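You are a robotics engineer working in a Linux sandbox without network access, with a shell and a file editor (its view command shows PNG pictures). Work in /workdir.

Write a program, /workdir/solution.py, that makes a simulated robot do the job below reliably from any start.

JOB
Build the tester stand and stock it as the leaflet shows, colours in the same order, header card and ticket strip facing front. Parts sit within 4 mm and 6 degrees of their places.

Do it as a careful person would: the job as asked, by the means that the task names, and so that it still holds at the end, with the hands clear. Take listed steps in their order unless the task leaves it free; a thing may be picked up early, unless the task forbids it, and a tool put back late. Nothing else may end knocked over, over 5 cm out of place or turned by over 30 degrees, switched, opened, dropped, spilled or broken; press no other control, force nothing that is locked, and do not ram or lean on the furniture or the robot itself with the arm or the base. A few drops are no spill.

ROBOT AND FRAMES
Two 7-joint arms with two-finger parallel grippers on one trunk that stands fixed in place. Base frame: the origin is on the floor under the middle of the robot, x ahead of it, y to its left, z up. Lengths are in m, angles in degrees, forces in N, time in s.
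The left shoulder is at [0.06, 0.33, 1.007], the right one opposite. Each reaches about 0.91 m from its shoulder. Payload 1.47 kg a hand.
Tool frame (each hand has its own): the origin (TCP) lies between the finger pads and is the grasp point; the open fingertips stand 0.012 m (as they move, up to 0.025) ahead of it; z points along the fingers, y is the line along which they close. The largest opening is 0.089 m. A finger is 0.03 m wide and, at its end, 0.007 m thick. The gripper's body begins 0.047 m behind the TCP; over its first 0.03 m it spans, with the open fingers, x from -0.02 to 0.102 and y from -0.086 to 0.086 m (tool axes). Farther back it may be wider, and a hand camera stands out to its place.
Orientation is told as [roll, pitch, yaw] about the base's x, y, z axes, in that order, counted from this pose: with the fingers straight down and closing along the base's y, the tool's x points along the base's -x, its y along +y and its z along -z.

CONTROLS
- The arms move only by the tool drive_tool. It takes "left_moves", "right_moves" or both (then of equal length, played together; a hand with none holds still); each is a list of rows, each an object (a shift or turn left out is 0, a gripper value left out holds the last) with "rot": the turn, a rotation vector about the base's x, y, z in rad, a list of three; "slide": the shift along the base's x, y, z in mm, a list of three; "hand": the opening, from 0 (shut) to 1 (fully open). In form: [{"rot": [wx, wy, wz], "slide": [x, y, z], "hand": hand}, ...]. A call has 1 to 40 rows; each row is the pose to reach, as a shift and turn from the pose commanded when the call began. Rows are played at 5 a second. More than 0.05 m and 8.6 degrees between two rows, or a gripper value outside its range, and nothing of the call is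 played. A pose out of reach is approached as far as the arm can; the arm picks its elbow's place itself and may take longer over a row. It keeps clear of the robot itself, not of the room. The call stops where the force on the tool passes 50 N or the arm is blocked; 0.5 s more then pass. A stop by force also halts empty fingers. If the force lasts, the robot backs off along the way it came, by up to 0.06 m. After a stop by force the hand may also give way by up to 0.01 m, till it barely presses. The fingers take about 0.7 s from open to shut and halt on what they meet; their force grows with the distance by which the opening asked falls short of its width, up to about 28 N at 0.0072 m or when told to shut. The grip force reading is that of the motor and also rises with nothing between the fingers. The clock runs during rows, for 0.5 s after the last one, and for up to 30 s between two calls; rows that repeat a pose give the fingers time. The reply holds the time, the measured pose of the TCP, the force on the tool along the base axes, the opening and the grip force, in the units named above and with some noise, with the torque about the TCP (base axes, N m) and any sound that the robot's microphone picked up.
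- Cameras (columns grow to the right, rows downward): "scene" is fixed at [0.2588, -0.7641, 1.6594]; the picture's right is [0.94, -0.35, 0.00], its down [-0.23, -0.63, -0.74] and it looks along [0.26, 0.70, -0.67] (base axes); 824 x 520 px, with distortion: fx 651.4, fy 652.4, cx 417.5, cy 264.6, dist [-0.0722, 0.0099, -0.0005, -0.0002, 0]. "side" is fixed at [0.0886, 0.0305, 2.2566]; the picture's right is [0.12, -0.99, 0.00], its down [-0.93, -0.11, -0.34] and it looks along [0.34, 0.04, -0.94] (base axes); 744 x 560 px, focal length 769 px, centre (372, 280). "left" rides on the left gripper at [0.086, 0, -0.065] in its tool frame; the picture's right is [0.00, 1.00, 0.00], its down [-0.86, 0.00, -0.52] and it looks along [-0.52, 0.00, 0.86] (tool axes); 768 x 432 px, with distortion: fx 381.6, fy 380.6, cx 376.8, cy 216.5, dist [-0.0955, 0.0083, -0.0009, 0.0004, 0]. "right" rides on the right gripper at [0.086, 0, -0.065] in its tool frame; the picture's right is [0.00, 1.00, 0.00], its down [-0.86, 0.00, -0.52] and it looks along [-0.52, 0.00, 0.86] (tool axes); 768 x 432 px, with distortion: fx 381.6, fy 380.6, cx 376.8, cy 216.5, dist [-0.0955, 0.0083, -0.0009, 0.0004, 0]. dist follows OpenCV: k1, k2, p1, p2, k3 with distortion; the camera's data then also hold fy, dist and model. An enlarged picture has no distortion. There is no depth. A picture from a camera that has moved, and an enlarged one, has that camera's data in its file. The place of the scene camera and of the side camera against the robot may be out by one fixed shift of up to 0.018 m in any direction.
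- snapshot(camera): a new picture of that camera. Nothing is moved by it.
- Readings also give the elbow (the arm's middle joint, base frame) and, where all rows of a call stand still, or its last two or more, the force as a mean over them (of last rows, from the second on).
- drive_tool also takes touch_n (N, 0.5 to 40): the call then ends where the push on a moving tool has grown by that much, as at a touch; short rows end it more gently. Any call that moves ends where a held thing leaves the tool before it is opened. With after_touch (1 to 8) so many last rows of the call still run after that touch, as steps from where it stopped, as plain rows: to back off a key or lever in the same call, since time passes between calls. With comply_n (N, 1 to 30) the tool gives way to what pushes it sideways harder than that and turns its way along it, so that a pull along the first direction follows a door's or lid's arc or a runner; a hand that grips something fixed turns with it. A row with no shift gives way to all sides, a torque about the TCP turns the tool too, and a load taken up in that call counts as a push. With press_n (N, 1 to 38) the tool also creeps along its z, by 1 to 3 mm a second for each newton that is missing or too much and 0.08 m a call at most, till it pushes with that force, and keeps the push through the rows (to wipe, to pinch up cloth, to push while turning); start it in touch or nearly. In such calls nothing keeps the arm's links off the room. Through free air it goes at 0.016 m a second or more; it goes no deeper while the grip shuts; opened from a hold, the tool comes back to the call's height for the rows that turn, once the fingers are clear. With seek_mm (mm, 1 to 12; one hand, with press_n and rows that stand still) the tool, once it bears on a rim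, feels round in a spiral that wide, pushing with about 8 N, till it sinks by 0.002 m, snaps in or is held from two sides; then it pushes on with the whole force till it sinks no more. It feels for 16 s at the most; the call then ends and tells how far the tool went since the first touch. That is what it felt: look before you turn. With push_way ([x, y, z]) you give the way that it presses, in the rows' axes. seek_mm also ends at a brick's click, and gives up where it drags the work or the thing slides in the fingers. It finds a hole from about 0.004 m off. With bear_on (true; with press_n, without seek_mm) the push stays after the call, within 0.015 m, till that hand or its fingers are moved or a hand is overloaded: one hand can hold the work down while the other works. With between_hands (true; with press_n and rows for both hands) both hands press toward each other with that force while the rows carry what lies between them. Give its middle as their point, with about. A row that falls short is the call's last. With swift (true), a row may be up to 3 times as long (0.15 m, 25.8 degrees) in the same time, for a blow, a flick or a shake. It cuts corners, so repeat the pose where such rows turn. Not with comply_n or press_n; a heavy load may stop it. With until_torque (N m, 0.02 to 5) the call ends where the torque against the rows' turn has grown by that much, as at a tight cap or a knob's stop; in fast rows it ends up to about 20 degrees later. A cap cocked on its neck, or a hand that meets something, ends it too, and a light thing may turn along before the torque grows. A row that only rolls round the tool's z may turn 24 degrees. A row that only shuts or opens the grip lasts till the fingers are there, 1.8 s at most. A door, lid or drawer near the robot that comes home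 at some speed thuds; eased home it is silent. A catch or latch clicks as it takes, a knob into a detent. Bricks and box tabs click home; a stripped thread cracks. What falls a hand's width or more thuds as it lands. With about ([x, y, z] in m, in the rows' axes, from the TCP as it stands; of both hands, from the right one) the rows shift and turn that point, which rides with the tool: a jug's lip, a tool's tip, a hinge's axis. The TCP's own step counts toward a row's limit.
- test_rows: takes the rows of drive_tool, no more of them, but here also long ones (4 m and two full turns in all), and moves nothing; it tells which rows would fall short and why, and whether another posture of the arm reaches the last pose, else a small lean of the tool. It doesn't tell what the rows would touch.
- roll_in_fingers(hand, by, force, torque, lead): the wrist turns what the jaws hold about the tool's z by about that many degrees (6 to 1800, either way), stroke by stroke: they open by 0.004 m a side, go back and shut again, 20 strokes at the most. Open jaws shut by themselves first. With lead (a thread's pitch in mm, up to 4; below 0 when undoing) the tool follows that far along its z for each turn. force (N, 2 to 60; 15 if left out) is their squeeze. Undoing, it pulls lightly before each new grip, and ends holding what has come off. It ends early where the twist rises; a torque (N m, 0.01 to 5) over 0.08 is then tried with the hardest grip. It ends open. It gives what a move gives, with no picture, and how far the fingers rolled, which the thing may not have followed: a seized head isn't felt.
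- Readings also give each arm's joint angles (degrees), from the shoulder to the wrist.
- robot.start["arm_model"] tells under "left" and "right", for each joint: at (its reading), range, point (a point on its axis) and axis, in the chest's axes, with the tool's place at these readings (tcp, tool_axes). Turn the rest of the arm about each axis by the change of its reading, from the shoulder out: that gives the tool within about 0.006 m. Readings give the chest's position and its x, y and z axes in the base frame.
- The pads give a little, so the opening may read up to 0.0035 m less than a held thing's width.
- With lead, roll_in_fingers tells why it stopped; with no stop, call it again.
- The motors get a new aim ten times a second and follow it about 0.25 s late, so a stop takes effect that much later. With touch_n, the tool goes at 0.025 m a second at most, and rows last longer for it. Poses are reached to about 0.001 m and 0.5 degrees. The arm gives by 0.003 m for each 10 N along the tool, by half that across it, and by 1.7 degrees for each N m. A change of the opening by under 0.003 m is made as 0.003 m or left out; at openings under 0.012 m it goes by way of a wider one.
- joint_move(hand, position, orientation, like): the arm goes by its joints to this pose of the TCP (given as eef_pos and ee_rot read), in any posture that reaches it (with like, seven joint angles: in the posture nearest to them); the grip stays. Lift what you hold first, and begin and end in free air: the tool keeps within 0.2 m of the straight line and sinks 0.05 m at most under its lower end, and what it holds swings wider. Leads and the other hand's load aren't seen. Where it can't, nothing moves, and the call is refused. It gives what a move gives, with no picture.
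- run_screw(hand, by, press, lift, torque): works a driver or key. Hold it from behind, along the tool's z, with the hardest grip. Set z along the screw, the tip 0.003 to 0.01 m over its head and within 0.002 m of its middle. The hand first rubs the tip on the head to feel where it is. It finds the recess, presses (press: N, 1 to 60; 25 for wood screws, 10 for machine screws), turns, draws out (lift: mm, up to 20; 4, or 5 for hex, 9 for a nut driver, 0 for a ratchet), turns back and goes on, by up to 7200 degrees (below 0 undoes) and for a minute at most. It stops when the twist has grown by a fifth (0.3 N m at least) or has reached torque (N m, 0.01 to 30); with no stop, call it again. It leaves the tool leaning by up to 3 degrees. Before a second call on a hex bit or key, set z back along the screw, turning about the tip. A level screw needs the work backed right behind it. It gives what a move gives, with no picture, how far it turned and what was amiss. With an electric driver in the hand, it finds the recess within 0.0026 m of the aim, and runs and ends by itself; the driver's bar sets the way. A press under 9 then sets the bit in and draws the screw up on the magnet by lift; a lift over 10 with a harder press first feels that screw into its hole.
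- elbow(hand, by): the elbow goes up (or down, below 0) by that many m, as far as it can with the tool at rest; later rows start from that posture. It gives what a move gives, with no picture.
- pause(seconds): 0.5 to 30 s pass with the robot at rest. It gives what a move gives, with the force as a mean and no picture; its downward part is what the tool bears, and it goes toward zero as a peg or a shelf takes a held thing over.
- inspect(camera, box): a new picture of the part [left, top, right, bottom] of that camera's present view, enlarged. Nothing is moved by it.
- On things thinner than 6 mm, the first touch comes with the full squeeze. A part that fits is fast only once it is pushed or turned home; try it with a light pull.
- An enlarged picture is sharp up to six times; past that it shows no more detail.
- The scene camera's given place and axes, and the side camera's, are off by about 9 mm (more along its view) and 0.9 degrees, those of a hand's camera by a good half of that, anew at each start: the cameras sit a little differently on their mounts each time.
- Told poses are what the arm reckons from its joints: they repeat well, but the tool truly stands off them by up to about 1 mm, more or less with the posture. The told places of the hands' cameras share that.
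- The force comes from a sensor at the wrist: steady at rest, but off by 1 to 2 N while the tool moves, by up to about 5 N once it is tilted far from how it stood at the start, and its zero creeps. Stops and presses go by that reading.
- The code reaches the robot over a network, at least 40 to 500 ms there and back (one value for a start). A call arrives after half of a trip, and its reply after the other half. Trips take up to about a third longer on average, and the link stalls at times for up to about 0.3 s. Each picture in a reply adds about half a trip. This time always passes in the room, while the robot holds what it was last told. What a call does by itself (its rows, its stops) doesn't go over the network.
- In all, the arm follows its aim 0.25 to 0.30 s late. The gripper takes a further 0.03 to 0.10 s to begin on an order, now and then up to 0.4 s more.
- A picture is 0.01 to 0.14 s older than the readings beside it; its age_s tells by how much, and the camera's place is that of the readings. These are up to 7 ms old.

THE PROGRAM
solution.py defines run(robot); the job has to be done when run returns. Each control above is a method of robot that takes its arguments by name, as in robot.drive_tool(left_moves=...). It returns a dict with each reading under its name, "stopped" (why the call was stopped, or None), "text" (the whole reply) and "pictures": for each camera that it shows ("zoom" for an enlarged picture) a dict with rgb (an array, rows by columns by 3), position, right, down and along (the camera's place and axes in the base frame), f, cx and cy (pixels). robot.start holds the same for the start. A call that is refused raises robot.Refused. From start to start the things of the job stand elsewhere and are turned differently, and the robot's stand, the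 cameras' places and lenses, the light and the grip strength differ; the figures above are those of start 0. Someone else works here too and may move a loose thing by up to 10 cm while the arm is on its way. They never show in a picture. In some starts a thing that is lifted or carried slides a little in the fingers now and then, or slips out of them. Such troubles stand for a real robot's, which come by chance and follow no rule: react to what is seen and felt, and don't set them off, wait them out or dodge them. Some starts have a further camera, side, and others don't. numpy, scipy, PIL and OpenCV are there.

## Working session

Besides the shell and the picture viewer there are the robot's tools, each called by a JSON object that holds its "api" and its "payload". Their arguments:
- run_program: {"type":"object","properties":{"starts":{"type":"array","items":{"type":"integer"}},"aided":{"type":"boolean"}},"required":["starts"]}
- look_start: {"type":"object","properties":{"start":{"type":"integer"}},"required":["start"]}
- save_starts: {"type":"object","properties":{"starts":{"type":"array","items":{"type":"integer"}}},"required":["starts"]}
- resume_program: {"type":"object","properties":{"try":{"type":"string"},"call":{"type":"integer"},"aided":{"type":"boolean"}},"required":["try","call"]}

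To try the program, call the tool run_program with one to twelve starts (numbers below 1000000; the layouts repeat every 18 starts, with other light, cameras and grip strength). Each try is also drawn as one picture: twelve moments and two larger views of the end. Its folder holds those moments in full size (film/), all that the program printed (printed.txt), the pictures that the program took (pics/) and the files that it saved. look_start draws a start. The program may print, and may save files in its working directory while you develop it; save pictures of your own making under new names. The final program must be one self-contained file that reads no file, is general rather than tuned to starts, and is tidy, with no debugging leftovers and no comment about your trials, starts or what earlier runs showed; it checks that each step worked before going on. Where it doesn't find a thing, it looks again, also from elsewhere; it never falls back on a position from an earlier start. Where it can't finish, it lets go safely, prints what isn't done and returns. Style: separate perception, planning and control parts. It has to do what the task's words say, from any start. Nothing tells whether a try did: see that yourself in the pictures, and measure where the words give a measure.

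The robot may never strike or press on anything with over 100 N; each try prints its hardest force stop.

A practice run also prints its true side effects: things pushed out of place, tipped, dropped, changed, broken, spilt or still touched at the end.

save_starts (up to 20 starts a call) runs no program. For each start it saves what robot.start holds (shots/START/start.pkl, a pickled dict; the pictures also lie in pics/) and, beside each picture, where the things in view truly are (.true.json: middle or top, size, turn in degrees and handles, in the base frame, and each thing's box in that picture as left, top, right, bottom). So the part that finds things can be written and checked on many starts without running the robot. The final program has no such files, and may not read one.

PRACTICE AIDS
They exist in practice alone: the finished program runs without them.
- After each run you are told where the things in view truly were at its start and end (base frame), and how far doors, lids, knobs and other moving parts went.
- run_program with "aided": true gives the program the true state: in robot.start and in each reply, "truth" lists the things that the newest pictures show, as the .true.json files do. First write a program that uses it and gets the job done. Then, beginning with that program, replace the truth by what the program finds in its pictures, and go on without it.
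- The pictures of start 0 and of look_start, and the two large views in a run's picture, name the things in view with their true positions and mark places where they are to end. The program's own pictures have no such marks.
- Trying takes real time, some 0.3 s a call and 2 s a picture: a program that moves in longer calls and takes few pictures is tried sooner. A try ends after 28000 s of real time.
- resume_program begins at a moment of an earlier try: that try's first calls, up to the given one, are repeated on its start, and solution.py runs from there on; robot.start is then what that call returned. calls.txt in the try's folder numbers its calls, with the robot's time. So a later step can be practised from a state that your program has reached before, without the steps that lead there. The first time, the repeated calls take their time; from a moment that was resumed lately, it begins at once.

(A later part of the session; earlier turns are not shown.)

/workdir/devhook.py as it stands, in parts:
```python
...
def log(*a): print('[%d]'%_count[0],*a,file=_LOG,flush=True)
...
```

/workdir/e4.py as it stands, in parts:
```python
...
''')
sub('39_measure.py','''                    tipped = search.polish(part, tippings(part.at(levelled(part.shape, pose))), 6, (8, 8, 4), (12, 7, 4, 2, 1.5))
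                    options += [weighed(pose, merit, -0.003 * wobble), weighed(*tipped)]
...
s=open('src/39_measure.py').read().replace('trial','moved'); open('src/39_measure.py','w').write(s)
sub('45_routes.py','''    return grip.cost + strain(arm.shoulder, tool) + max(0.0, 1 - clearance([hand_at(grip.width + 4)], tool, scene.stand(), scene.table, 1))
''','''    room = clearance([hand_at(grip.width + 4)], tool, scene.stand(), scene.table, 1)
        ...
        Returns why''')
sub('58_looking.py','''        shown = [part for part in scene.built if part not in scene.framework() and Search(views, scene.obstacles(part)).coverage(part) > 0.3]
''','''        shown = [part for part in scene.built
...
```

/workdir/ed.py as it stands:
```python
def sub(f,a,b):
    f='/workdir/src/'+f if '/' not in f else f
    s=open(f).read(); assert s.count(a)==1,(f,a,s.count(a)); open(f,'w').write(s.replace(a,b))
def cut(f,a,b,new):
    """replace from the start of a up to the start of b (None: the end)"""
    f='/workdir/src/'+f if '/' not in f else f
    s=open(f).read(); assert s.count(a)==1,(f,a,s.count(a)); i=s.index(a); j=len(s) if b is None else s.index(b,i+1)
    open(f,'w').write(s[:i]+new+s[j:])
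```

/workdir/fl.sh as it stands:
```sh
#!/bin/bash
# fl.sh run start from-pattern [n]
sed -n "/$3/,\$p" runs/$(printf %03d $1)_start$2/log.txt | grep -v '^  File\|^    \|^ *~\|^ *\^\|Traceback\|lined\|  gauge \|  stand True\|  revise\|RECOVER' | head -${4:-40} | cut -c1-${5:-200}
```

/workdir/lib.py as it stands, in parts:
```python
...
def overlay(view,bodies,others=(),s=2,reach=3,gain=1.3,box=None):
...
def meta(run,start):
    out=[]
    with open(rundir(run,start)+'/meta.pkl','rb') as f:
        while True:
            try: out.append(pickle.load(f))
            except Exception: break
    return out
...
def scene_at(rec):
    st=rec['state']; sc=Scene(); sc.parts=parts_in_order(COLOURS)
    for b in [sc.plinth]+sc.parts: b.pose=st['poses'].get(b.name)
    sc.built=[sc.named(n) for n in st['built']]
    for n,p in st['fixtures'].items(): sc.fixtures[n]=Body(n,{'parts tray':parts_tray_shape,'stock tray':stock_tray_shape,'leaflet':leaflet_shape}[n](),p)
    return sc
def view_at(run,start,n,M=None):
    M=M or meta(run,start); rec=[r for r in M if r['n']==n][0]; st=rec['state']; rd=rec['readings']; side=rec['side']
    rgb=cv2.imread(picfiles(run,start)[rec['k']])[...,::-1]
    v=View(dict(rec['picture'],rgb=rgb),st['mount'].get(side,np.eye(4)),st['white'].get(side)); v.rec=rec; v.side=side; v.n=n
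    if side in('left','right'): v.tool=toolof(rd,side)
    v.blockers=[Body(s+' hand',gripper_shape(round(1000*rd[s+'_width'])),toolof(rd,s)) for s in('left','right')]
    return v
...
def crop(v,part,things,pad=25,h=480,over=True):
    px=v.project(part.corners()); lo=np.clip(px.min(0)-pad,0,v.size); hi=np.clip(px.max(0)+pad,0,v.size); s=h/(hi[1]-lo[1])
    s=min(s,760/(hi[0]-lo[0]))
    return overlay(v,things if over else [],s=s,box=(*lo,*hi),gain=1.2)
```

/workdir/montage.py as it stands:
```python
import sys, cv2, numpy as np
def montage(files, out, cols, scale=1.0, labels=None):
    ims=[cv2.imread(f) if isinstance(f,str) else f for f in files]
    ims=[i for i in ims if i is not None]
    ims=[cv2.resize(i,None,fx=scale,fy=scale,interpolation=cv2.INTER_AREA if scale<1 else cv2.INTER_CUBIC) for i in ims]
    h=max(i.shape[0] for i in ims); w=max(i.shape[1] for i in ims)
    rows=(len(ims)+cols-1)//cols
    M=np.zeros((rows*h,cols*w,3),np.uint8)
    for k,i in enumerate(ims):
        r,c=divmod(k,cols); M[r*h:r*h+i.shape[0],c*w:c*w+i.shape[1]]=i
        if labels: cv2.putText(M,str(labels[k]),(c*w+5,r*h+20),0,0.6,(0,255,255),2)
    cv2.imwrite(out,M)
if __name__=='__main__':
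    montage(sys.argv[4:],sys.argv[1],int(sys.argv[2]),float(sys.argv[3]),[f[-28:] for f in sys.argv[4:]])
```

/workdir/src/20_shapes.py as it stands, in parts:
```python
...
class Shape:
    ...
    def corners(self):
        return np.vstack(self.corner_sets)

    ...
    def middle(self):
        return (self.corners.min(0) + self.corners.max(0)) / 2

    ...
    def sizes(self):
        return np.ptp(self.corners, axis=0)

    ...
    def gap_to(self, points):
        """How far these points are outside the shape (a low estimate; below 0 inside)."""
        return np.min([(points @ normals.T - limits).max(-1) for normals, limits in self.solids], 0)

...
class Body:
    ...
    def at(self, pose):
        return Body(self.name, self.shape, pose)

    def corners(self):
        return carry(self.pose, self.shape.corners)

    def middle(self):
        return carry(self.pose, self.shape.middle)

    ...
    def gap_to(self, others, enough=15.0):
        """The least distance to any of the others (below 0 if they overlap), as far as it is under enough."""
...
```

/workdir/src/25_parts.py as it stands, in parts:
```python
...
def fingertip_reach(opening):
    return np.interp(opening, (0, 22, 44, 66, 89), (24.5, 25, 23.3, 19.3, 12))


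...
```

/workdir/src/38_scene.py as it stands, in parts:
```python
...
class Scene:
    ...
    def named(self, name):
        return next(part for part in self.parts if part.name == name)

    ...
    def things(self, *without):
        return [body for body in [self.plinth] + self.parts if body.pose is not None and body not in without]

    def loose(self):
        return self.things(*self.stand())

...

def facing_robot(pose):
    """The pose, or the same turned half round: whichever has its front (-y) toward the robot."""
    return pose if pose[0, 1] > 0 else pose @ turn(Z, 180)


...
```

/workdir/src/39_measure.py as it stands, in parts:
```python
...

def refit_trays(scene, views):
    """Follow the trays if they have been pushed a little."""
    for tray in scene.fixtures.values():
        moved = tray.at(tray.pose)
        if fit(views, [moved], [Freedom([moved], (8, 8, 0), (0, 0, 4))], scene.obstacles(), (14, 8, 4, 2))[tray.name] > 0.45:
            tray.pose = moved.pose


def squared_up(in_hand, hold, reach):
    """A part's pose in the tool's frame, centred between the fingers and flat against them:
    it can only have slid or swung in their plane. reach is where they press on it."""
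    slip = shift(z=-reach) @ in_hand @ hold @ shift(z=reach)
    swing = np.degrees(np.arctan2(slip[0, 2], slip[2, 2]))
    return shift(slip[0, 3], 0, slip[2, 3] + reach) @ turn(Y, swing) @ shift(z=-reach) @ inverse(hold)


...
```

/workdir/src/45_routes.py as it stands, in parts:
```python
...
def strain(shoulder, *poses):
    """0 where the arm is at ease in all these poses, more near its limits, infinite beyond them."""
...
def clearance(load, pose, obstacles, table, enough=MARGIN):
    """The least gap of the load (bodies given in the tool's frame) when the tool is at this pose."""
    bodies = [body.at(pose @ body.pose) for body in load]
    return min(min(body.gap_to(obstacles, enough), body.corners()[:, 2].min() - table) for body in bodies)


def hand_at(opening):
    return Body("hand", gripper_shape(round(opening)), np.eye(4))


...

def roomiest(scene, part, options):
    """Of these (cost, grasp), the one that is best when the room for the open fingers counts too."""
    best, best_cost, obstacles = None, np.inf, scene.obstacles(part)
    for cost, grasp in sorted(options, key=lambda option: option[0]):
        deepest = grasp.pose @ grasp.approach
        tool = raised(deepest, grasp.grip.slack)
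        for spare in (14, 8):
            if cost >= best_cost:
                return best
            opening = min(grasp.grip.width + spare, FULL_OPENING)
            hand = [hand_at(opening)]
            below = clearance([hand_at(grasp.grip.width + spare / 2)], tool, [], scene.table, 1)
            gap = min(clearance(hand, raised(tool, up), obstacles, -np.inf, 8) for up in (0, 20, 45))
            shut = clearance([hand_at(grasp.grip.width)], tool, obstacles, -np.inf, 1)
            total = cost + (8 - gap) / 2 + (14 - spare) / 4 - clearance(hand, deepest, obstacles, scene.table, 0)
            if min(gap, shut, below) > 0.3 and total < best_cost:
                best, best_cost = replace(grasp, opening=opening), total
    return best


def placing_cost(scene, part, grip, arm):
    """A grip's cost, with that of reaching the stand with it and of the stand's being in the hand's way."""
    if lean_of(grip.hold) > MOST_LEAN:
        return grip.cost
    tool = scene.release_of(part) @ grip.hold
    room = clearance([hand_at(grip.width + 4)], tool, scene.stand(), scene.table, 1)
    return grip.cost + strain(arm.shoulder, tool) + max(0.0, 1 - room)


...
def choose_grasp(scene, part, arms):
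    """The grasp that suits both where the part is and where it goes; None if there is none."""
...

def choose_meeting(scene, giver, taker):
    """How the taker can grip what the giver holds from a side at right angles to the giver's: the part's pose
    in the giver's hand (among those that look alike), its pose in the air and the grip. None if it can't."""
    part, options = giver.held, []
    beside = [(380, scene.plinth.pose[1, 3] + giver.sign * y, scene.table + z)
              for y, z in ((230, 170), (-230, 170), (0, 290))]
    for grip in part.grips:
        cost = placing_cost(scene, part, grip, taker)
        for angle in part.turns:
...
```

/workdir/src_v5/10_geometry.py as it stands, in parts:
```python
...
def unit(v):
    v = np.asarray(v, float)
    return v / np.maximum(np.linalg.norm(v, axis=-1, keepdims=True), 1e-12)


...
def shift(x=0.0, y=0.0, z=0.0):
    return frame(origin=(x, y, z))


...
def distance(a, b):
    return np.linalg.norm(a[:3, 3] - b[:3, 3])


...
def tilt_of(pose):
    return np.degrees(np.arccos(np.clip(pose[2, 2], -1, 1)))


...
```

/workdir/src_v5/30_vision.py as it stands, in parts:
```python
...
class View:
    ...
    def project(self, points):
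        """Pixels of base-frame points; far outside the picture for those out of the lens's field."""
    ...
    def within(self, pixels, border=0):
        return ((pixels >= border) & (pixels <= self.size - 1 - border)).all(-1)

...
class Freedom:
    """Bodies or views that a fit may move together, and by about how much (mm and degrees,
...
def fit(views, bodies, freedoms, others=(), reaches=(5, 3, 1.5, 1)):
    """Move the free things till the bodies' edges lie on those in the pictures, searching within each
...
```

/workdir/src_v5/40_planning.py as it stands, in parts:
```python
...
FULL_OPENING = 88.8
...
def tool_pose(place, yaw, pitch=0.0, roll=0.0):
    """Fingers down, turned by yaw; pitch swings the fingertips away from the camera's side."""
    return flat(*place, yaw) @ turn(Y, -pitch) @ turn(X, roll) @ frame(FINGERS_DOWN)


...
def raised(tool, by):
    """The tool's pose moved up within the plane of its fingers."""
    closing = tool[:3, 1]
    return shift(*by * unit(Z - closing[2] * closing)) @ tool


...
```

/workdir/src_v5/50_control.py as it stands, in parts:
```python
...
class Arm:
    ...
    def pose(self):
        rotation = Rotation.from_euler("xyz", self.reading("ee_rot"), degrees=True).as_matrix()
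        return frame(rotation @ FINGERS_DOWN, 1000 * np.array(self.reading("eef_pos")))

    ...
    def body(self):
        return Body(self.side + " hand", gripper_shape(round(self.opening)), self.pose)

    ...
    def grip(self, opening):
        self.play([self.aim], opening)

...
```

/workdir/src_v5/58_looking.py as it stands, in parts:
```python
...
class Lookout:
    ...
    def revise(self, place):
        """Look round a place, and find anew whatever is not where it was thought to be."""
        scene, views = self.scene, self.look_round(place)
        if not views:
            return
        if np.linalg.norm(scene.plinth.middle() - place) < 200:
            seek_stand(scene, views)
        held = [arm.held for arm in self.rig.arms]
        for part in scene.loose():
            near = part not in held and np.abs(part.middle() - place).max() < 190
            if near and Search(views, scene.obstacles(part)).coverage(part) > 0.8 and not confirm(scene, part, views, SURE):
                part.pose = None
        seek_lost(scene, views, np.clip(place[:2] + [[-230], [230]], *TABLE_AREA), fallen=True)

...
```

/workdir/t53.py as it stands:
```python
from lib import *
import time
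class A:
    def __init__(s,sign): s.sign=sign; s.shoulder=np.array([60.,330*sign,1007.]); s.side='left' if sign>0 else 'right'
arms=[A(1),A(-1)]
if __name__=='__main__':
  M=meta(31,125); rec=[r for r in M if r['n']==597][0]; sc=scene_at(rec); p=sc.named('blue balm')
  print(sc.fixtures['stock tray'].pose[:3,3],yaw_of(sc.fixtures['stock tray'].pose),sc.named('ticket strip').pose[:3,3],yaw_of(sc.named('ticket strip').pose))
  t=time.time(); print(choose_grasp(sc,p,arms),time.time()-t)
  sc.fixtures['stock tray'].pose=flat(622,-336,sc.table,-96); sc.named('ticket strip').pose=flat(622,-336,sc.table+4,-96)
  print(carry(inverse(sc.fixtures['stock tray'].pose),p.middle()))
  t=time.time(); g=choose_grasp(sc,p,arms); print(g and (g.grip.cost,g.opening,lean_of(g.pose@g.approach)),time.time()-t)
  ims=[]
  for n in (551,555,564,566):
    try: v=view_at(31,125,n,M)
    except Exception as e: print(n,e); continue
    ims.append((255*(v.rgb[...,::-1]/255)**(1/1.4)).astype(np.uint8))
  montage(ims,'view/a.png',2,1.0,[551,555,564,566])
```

```bash
cd /workdir; ./fl.sh 28 93 'PICK ticket' 30 170; cat exp.py | head -60; ls runs | sed 's/_start/ /' | awk '{a[$1]=a[$1]" "$2} END{for(k in a) print k":"a[k]}' | sort | tail -12; python3 - <<'E'
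from lib import *
M=meta(28,93); ns=[r['n'] for r in M if 'k' in r][-3:]
ims=[]
for n in ns:
    v=view_at(28,93,n,M); sc=scene_at(M[-1]); ims.append(crop(v,sc.named('ticket strip'),[sc.named('ticket strip')],pad=60,h=400))
montage(ims,'view/a.png',3,1.0,ns)
E
```

```text
[397] PICK ticket strip [ 576.  -221.2  743.8] t 901.3
[400]   confirm ticket strip True m1.11 [3.2 0.2 -0.3|0.2 0.9 0.4] T[0.1 0.4 -0.4] t0
[400]   ink ticket strip (np.True_, np.float64(0.17282010997643363), np.float64(0.6736150568181818))
[403]   confirm ticket strip True m1.06 [0.2 0.9 -0.0|3.8 -0.0 -0.6] T[0.0 0.3 -0.5] t0
[407]   confirm ticket strip True m0.98 [-3.1 0.9 -0.1|4.0 -0.0 0.5] T[-0.2 3.4 -0.6] t0
[409]    >> stopped in row 6 (right hand): the held thing left the tool; the commanded pose is now the measured one
[409] !! TROUBLE the ticket strip slipped out of the fingers
[419]   seek ticket strip ['0.97', '0.97', '0.93', '0.93', '0.96'] [ 574. -221.  756.] tilt 0 yaw 90 T[-1.6 1.8 -4.3] t7
[419] PICK ticket strip [ 574.4 -221.2  739.7] t 957.6
[421]   confirm ticket strip True m1.05 [-2.0 -5.6 0.2|-3.8 0.8 -0.8] T[2.9 0.0 -4.1] t7
[421]   ink ticket strip (np.False_, np.float64(0.18986539984164688), np.float64(0.6825218932443703))
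[424]   confirm ticket strip True m1.12 [2.6 -5.0 0.3|0.3 -0.1 0.9] T[-2.3 -2.5 -4.2] t7
[428]   confirm ticket strip True m0.92 [-5.9 0.3 0.1|0.1 -0.1 -0.1] T[-2.0 3.4 -4.2] t7
[430] SEAT ticket strip right w4.0 hand [5.7 0.0 42.7|-0.0 179.7 -0.0]
[431]    >> stopped in row 9 (right hand): the held thing left the tool; the commanded pose is now the measured one
[431] !! TROUBLE the ticket strip slipped out of the fingers
[440]   seek ticket strip ['0.73', '1.24'] [ 479. -122.  742.] tilt 87 yaw 36 T[0.2 1.0 0.3] t90
[447] PICK ticket strip [ 488.3 -135.4  741.3] t 1040.9
[450]   confirm ticket strip True m1.26 [1.1 -0.2 1.1|-2.5 0.1 0.4] T[0.0 2.1 -0.4] t90
[450]   ink ticket strip (np.True_, np.float64(0.0), 0.5)
[452]   confirm ticket strip True m1.08 [2.2 -0.3 0.2|-0.0 -0.1 -0.1] T[-1.8 0.9 -0.7] t90
[455]   touch right short by [-0.01 -0.06  1.29] [-0.2, -0.3, 0.7]
[456]   confirm ticket strip True m1.03 [0.7 -0.4 -0.0|-0.2 -0.1 0.1] T[-2.3 0.5 -1.1] t90
[457]   clasp w31.9 [-0.9, -1.4, 3.3] T[-2.2 0.4 -1.1] t90
[458] HAND_OVER right ticket strip w31.9
[462]   in air dh [-1.4 0.4 2.3|-0.3 0.6 0.1] T[0.3 1.9 1.2] t45 lean 45 [-134.2, 46.3, 129.9, 162.5, 15.2, 47.8, -5.3] [-50.5, -46.9, 78.7, 126.6, 95.6, 74.6, -8.6]
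[468]   handed w4.0 [0.2, 0.7, 0.9]
[468] SEAT ticket strip left w4.0 hand [0.1 0.0 42.2|0.0 -179.9 -0.0]
[472]   gauge* ticket strip off [1.5 0.4 147.9|8.9 -1.6 0.9] share 0.85/0.86 dh [0.4 0.2 -2.4|-0.1 -1.6 0.1] ds 0.9 T[0.3 0.8 -0.6] t9 w4.0
[482]   settled ticket strip True m1.12 off [-0.5 0.1 -0.0|8.2 1.5 0.3] home False T[0.7 0.6 -2.5] t8


# experiment: let chosen parts fall once early in the carry, to practise the rescue
_MODE='MODE'
_drop={}
_call2=Rig.call
def _dropping_call(self,control,**kw):
    arm=_drop.get('arm')
    if arm is not None and control=='drive_tool' and arm.side+'_moves' in kw and arm.held is not None:
        k=_drop.pop('row'); _drop.pop('arm'); rows=kw[arm.side+'_moves'][:k+3]; name=arm.held.name
        rows=[dict(r,**({'hand':min(1,(arm.opening+10)/FULL_OPENING)} if i>=k else {})) for i,r in enumerate(rows)]
        arm.note_hold(None); _call2(self,control,**{arm.side+'_moves':rows}); arm.aim=arm.pose
        log('DROPPED',name,'row',k)
        raise Trouble('dropped on purpose')
    return _call2(self,control,**kw)
Rig.call=_dropping_call
def _build(self):
    scene=self.scene; seed=int(abs(self.rig.readings['left_eef_pos'][0]*1e4+self.rig.readings['right_eef_pos'][1]*1e5))+SEED
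    rng=np.random.default_rng(seed); pick=self.pick; seen=set()
    def dropping(part):
        arm=pick(part)
        if part.name not in seen and rng.random()<(0.35 if part.shape.barrels else 0.7): _drop.update(arm=arm,row=int(rng.integers(1,3)))
        seen.add(part.name)
        return arm
    self.pick=dropping
    self.persist(self.lookout.survey); self.persist(self.feel_level, scene.plinth); self.persist(self.bring_plinth, scene.plinth)
    for part in scene.parts:
        name=part.name
        if any(scene.named(n) not in scene.built for n,_ in part.anchors) or 'bottle' in name and scene.named('riser') not in scene.built: continue
        try: self.persist(lambda:self.install(part),part)
        except Trouble:
            log('GAVE UP',name)
            if self.rig.holder(): self.persist(lambda:self.set_down(self.rig.holder()))
        if name=='riser': self.persist(self.draw_tray)
    self.mend()
Job.build=_build
020: 11 12 14 2 3 5 7 9
021: 11 12 14 2 3 5 7 9
022: 0 1 2 3 4 5
023: 36 37 40 42 44 46 49 51 52 53
024: 0 1 10 13 15 4 6 8
025: 1 13 15 4 6 8
026: 54 56 57 59 61 63 65 66 68 70 71 73
027: 54 59 65 74 77 80 83 86
028: 100 103 87 88 89 90 91 92 93 94 96 97
029: 103 87 89 90 92 93 94 97
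030: 110 111 112 113 114 115 116 117
031: 120 121 122 123 124 125 126 127
```

View /workdir/view/a.png

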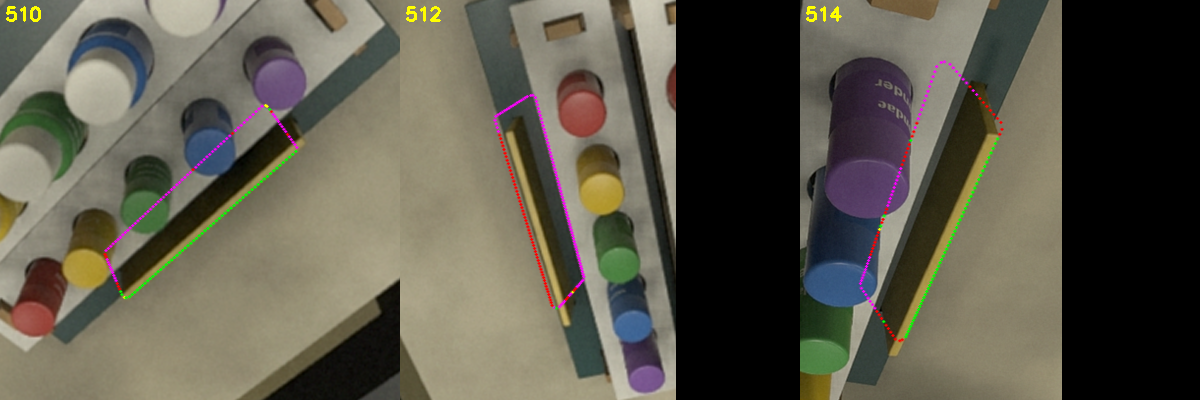

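```bash
cd /workdir; python3 - <<'E'
from ed import *
cut('39_measure.py','def refit_trays(','def squared_up(','''def refit_tray(scene, tray, views):
    """Follow a tray that may have been pushed a little."""
    options = [(0.5, tray.pose)]
    for push in itertools.product((0, -12, 12), repeat=2):
        moved = tray.at(tray.pose @ shift(*push))
        share = fit(views, [moved], [Freedom([moved], (8, 8, 0), (0, 0, 4))], scene.obstacles(), (12, 7, 4, 2))[tray.name]
        options.append((share - 0.004 * distance(moved.pose, tray.pose), moved.pose))
    tray.pose = max(options, key=lambda option: option[0])[1]


''')
sub('58_looking.py','''        held = [arm.held for arm in self.rig.arms]
''','''        for tray in scene.fixtures.values():
            if tray.shape.colour and np.linalg.norm(tray.middle() - place) < 260:
                refit_tray(scene, tray, views)
        held = [arm.held for arm in self.rig.arms]
''')
cut('45_routes.py','def roomiest(','def placing_cost','''def roomiest(scene, part, options):
    """Of these (cost, grasp), the one that is best when the room for the fingers counts too."""
    best, best_cost, obstacles = None, np.inf, scene.obstacles(part)
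    for cost, grasp in sorted(options, key=lambda option: option[0]):
        if cost >= best_cost:
            break
        deepest, width = grasp.pose @ grasp.approach, grasp.grip.width
        tool = raised(deepest, grasp.grip.slack)
        for spare in (14, 8) if clearance([hand_at(width)], tool, obstacles, -np.inf, 1) > 0.3 else ():
            opening = min(width + spare, FULL_OPENING)
            hand = [hand_at(opening)]
            below = clearance([hand_at(width + spare / 2)], tool, [], scene.table, 1)
            gap = min(clearance(hand, raised(tool, up), obstacles, -np.inf, 8) for up in (0, 20, 45))
            total = cost + (8 - gap) / 2 + (14 - spare) / 4 - clearance(hand, deepest, obstacles, scene.table, 0)
            if min(gap, below) > 0.3 and total < best_cost:
                best, best_cost = replace(grasp, opening=opening), total
    return best


''')
sub('45_routes.py','def choose_meeting(','''def choose_stroke(scene, part, way, arms):
    """The arm, its pose and the stroke with which shut fingertips, on top of a fallen part, draw it along this way
    or the first of it; None if they have no room. A round part rolls across its length, at half their pace."""
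    length = part.shape.sizes.max() * part.pose[:3, part.shape.sizes.argmax()]
    rolls = part.shape.barrels and abs(unit(way) @ unit(length)) < 0.5
    stroke = 2 * min(np.linalg.norm(way), 12) * unit(way) if rolls else way
    heading, options = np.degrees(np.arctan2(way[1], way[0])), []
    for aside, yaw, arm in itertools.product((0, -0.2, 0.2, -0.35, 0.35), (0, 180, 90, 270), arms):
        tips = part.middle() + aside * length + part.shape.sizes.min() / 2 * Z - rolls * stroke / 4
        start = tool_pose(tips + fingertip_reach(0) * Z, heading + yaw)
        poses = [raised(start, up) for up in (20, 45)] + [shift(*share * stroke) @ start for share in np.linspace(0, 1, 5)]
        room = min(clearance([hand_at(0)], pose, scene.obstacles(part), -np.inf, 6) for pose in poses)
        cost = strain(arm.shoulder, *poses) + 5 * abs(aside) + (yaw % 180) / 45 - room / 2
        if room > 1 and cost < np.inf:
            options.append((cost + abs(tips[1] - arm.shoulder[1]) / 200, (arm, start, stroke)))
    return min(options, key=lambda option: option[0])[1] if options else None


def choose_nudge(scene, part, arms):
    """The first stroke that draws a fallen part, along and across its length, to the nearest place where it can be
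    gripped; None if there is none."""
    along = unit(part.pose[:3, part.shape.sizes.argmax()] * (1, 1, 0))

    def overlap(way):
        return -part.at(shift(*way + 3 * Z) @ part.pose).gap_to(scene.obstacles(part), 0)

    shifts = itertools.product((0, 15, -15, 30, -30, 55, -55, 90, -90), (0, 7, -7, 14, -14, 28, -28, 50, -50))
    for a, b in sorted(shifts, key=lambda pair: abs(pair[0]) + 2 * abs(pair[1]))[1:]:
        legs = [leg for leg in (a * along, b * np.cross(Z, along)) if leg.any()]
        for first in legs:
            ways = [*np.linspace(0, first, 7), *np.linspace(first, sum(legs), 6)]
            plan = max(map(overlap, ways)) < overlap(ways[0]) + 1 and choose_stroke(scene, part, first, arms)
            if plan and choose_grasp(scene, replace(part, pose=shift(*sum(legs)) @ part.pose), arms):
                return plan
    return None


def choose_meeting(''')
E
grep -n "def obstacles" -A3 src/38_scene.py; grep -n "def things" -A3 src/38_scene.py; grep -l "GAVE UP" runs/*/log.txt | while read f; do grep -H -B3 "GAVE UP" $f | grep "no hand\|GAVE" | cut -c1-100; done
```

```text
42:    def obstacles(self, *without):
43-        return self.things(*without) + [body for body in self.fixtures.values() if body not in without]
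44-
45-    def place_of(self, part):
33:    def things(self, *without):
34-        return [body for body in [self.plinth] + self.parts if body.pose is not None and body not in without]
35-
36-    def loose(self):
runs/022_start0/log.txt-[249] !! TROUBLE no hand can get at the ticket strip
runs/022_start0/log.txt:[249] GAVE UP ticket strip
runs/022_start0/log.txt-[377] !! TROUBLE no hand can get at the header card
runs/022_start0/log.txt:[377] GAVE UP header card
runs/022_start1/log.txt:[398] GAVE UP blue balm
runs/022_start3/log.txt-[296] !! TROUBLE no hand can get at the ticket strip
runs/022_start3/log.txt:[296] GAVE UP ticket strip
runs/022_start4/log.txt:[316] GAVE UP green bottle
runs/022_start4/log.txt:[403] GAVE UP blue balm
runs/024_start0/log.txt-[306] !! TROUBLE no hand can get at the blue bottle
runs/024_start0/log.txt:[306] GAVE UP blue bottle
runs/024_start0/log.txt-[359] !! TROUBLE no hand can get at the green bottle
runs/024_start0/log.txt:[359] GAVE UP green bottle
runs/024_start0/log.txt-[412] !! TROUBLE no hand can get at the yellow bottle
runs/024_start0/log.txt:[412] GAVE UP yellow bottle
runs/024_start1/log.txt-[140] !! TROUBLE no hand can get at the right side
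runs/024_start1/log.txt:[140] GAVE UP right side
runs/024_start1/log.txt:[294] GAVE UP ticket strip
runs/024_start10/log.txt:[701] GAVE UP ticket strip
runs/024_start13/log.txt-[183] !! TROUBLE no hand can get at the left side
runs/024_start13/log.txt:[183] GAVE UP left side
runs/024_start13/log.txt:[484] GAVE UP ticket strip
runs/024_start15/log.txt-[138] !! TROUBLE no hand can get at the right side
runs/024_start15/log.txt:[138] GAVE UP right side
runs/024_start4/log.txt:[158] GAVE UP right side
runs/024_start6/log.txt-[171] !! TROUBLE no hand can get at the left side
runs/024_start6/log.txt:[171] GAVE UP left side
runs/024_start8/log.txt-[182] !! TROUBLE no hand can get at the left side
runs/024_start8/log.txt:[182] GAVE UP left side
runs/025_start1/log.txt-[612] !! TROUBLE no hand can get at the ticket strip
runs/025_start1/log.txt:[612] GAVE UP ticket strip
runs/025_start13/log.txt:[484] GAVE UP green bottle
runs/025_start13/log.txt-[537] !! TROUBLE no hand can get at the yellow bottle
runs/025_start13/log.txt:[537] GAVE UP yellow bottle
runs/025_start13/log.txt-[713] !! TROUBLE no hand can get at the red bottle
runs/025_start13/log.txt:[713] GAVE UP red bottle
runs/025_start13/log.txt:[933] GAVE UP green balm
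runs/025_start13/log.txt:[1204] GAVE UP header card
runs/025_start6/log.txt:[607] GAVE UP blue balm
runs/025_start8/log.txt-[593] !! TROUBLE no hand can get at the green balm
runs/025_start8/log.txt:[593] GAVE UP green balm
runs/025_start8/log.txt-[700] !! TROUBLE no hand can get at the ticket strip
runs/025_start8/log.txt:[700] GAVE UP ticket strip
```

```bash
cd /workdir; python3 - <<'E'
from ed import *
cut('38_scene.py','    def things(self, *without):','    def loose(self):','''    def things(self, *without):
        return all_but(without, [self.plinth, *self.parts])

''')
sub('38_scene.py','''        return self.things(*without) + [body for body in self.fixtures.values() if body not in without]
''','''        return all_but(without, [self.plinth, *self.parts, *self.fixtures.values()])
''')
sub('38_scene.py','def facing_robot(pose):','''def all_but(without, bodies):
    """Those of the bodies whose places are known, less some."""
    names = {body.name for body in without if body is not None}
    return [body for body in bodies if body.pose is not None and body.name not in names]


def facing_robot(pose):''')
E
cat > t56.py <<'E'
from t53 import *
import re
cases=[(31,125,596,'blue balm')]
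for f in sorted(glob.glob('runs/02[245]_start*/log.txt')):
    t=open(f).read()
    for m in re.finditer(r'\[(\d+)\] GAVE UP (.*)',t):
        if '[%s] !! TROUBLE no hand can get'%m[1] in t: cases.append((int(f[5:8]),int(f.split('start')[1].split('/')[0]),int(m[1]),m[2]))
ims=[];labs=[]
for run,st,n,name in cases:
    M=meta(run,st); sc=scene_at([r for r in M if r['n']>n][0]); p=sc.named(name)
    ns=[r['n'] for r in M if r['n']<=n and 'k' in r][-3:]; V=[view_at(run,st,k,M) for k in ns]
    for tr in ('stock tray','parts tray'):
        if np.linalg.norm(sc.fixtures[tr].middle()-p.middle())<260: refit_tray(sc,sc.fixtures[tr],V)
    t=time.time(); g=choose_grasp(sc,p,arms); t1=time.time()-t
    plan=None if g else choose_nudge(sc,p,arms)
    print(run,st,name,p.middle().round(),'tilt %.0f'%tilt_of(p.pose),'grasp' if g else plan and (plan[0].side,plan[2].round()),'%.1f %.1f'%(t1,time.time()-t-t1),flush=True)
    if not g:
        v=max(V,key=lambda v:v.within(v.project(p.corners())).mean()); im=overlay(v,[p],s=1,gain=1.4)
        if plan: a,b=v.project(np.array([p.middle(),p.middle()+plan[2]])); cv2.arrowedLine(im,tuple(a.astype(int)),tuple(b.astype(int)),(255,255,255),2)
        c=np.clip(v.project(p.middle()[None])[0],(150,130),(618,302)).astype(int); ims.append(im[c[1]-130:c[1]+130,c[0]-150:c[0]+150]); labs.append('%d/%d'%(run,st))
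montage(ims,'view/a.png',5,1.0,labs)
E
timeout 560 python3 t56.py
```

```text
31 125 blue balm [ 610. -272.  754.] tilt 92 None 0.4 4.9
22 0 ticket strip [ 564. -111.  747.] tilt 4 grasp 0.2 0.0
22 0 header card [463. 442. 755.] tilt 72 grasp 0.1 0.0Traceback (most recent call last):
  File "/workdir/t56.py", line 15, in <module>
    plan=None if g else choose_nudge(sc,p,arms)
                        ~~~~~~~~~~~~^^^^^^^^^^^
  File "/workdir/src/45_routes.py", line 173, in choose_nudge
    plan = max(map(overlap, ways)) < overlap(ways[0]) + 1 and choose_stroke(scene, part, first, arms)
                                                              ~~~~~~~~~~~~~^^^^^^^^^^^^^^^^^^^^^^^^^^
  File "/workdir/src/45_routes.py", line 150, in choose_stroke
    tips = part.middle() + aside * length + part.shape.sizes.min() / 2 * Z - rolls * stroke / 4
                                                                             ~~~~~~^~~~~~~~
ValueError: operands could not be broadcast together with shapes (0,) (3,) 
```

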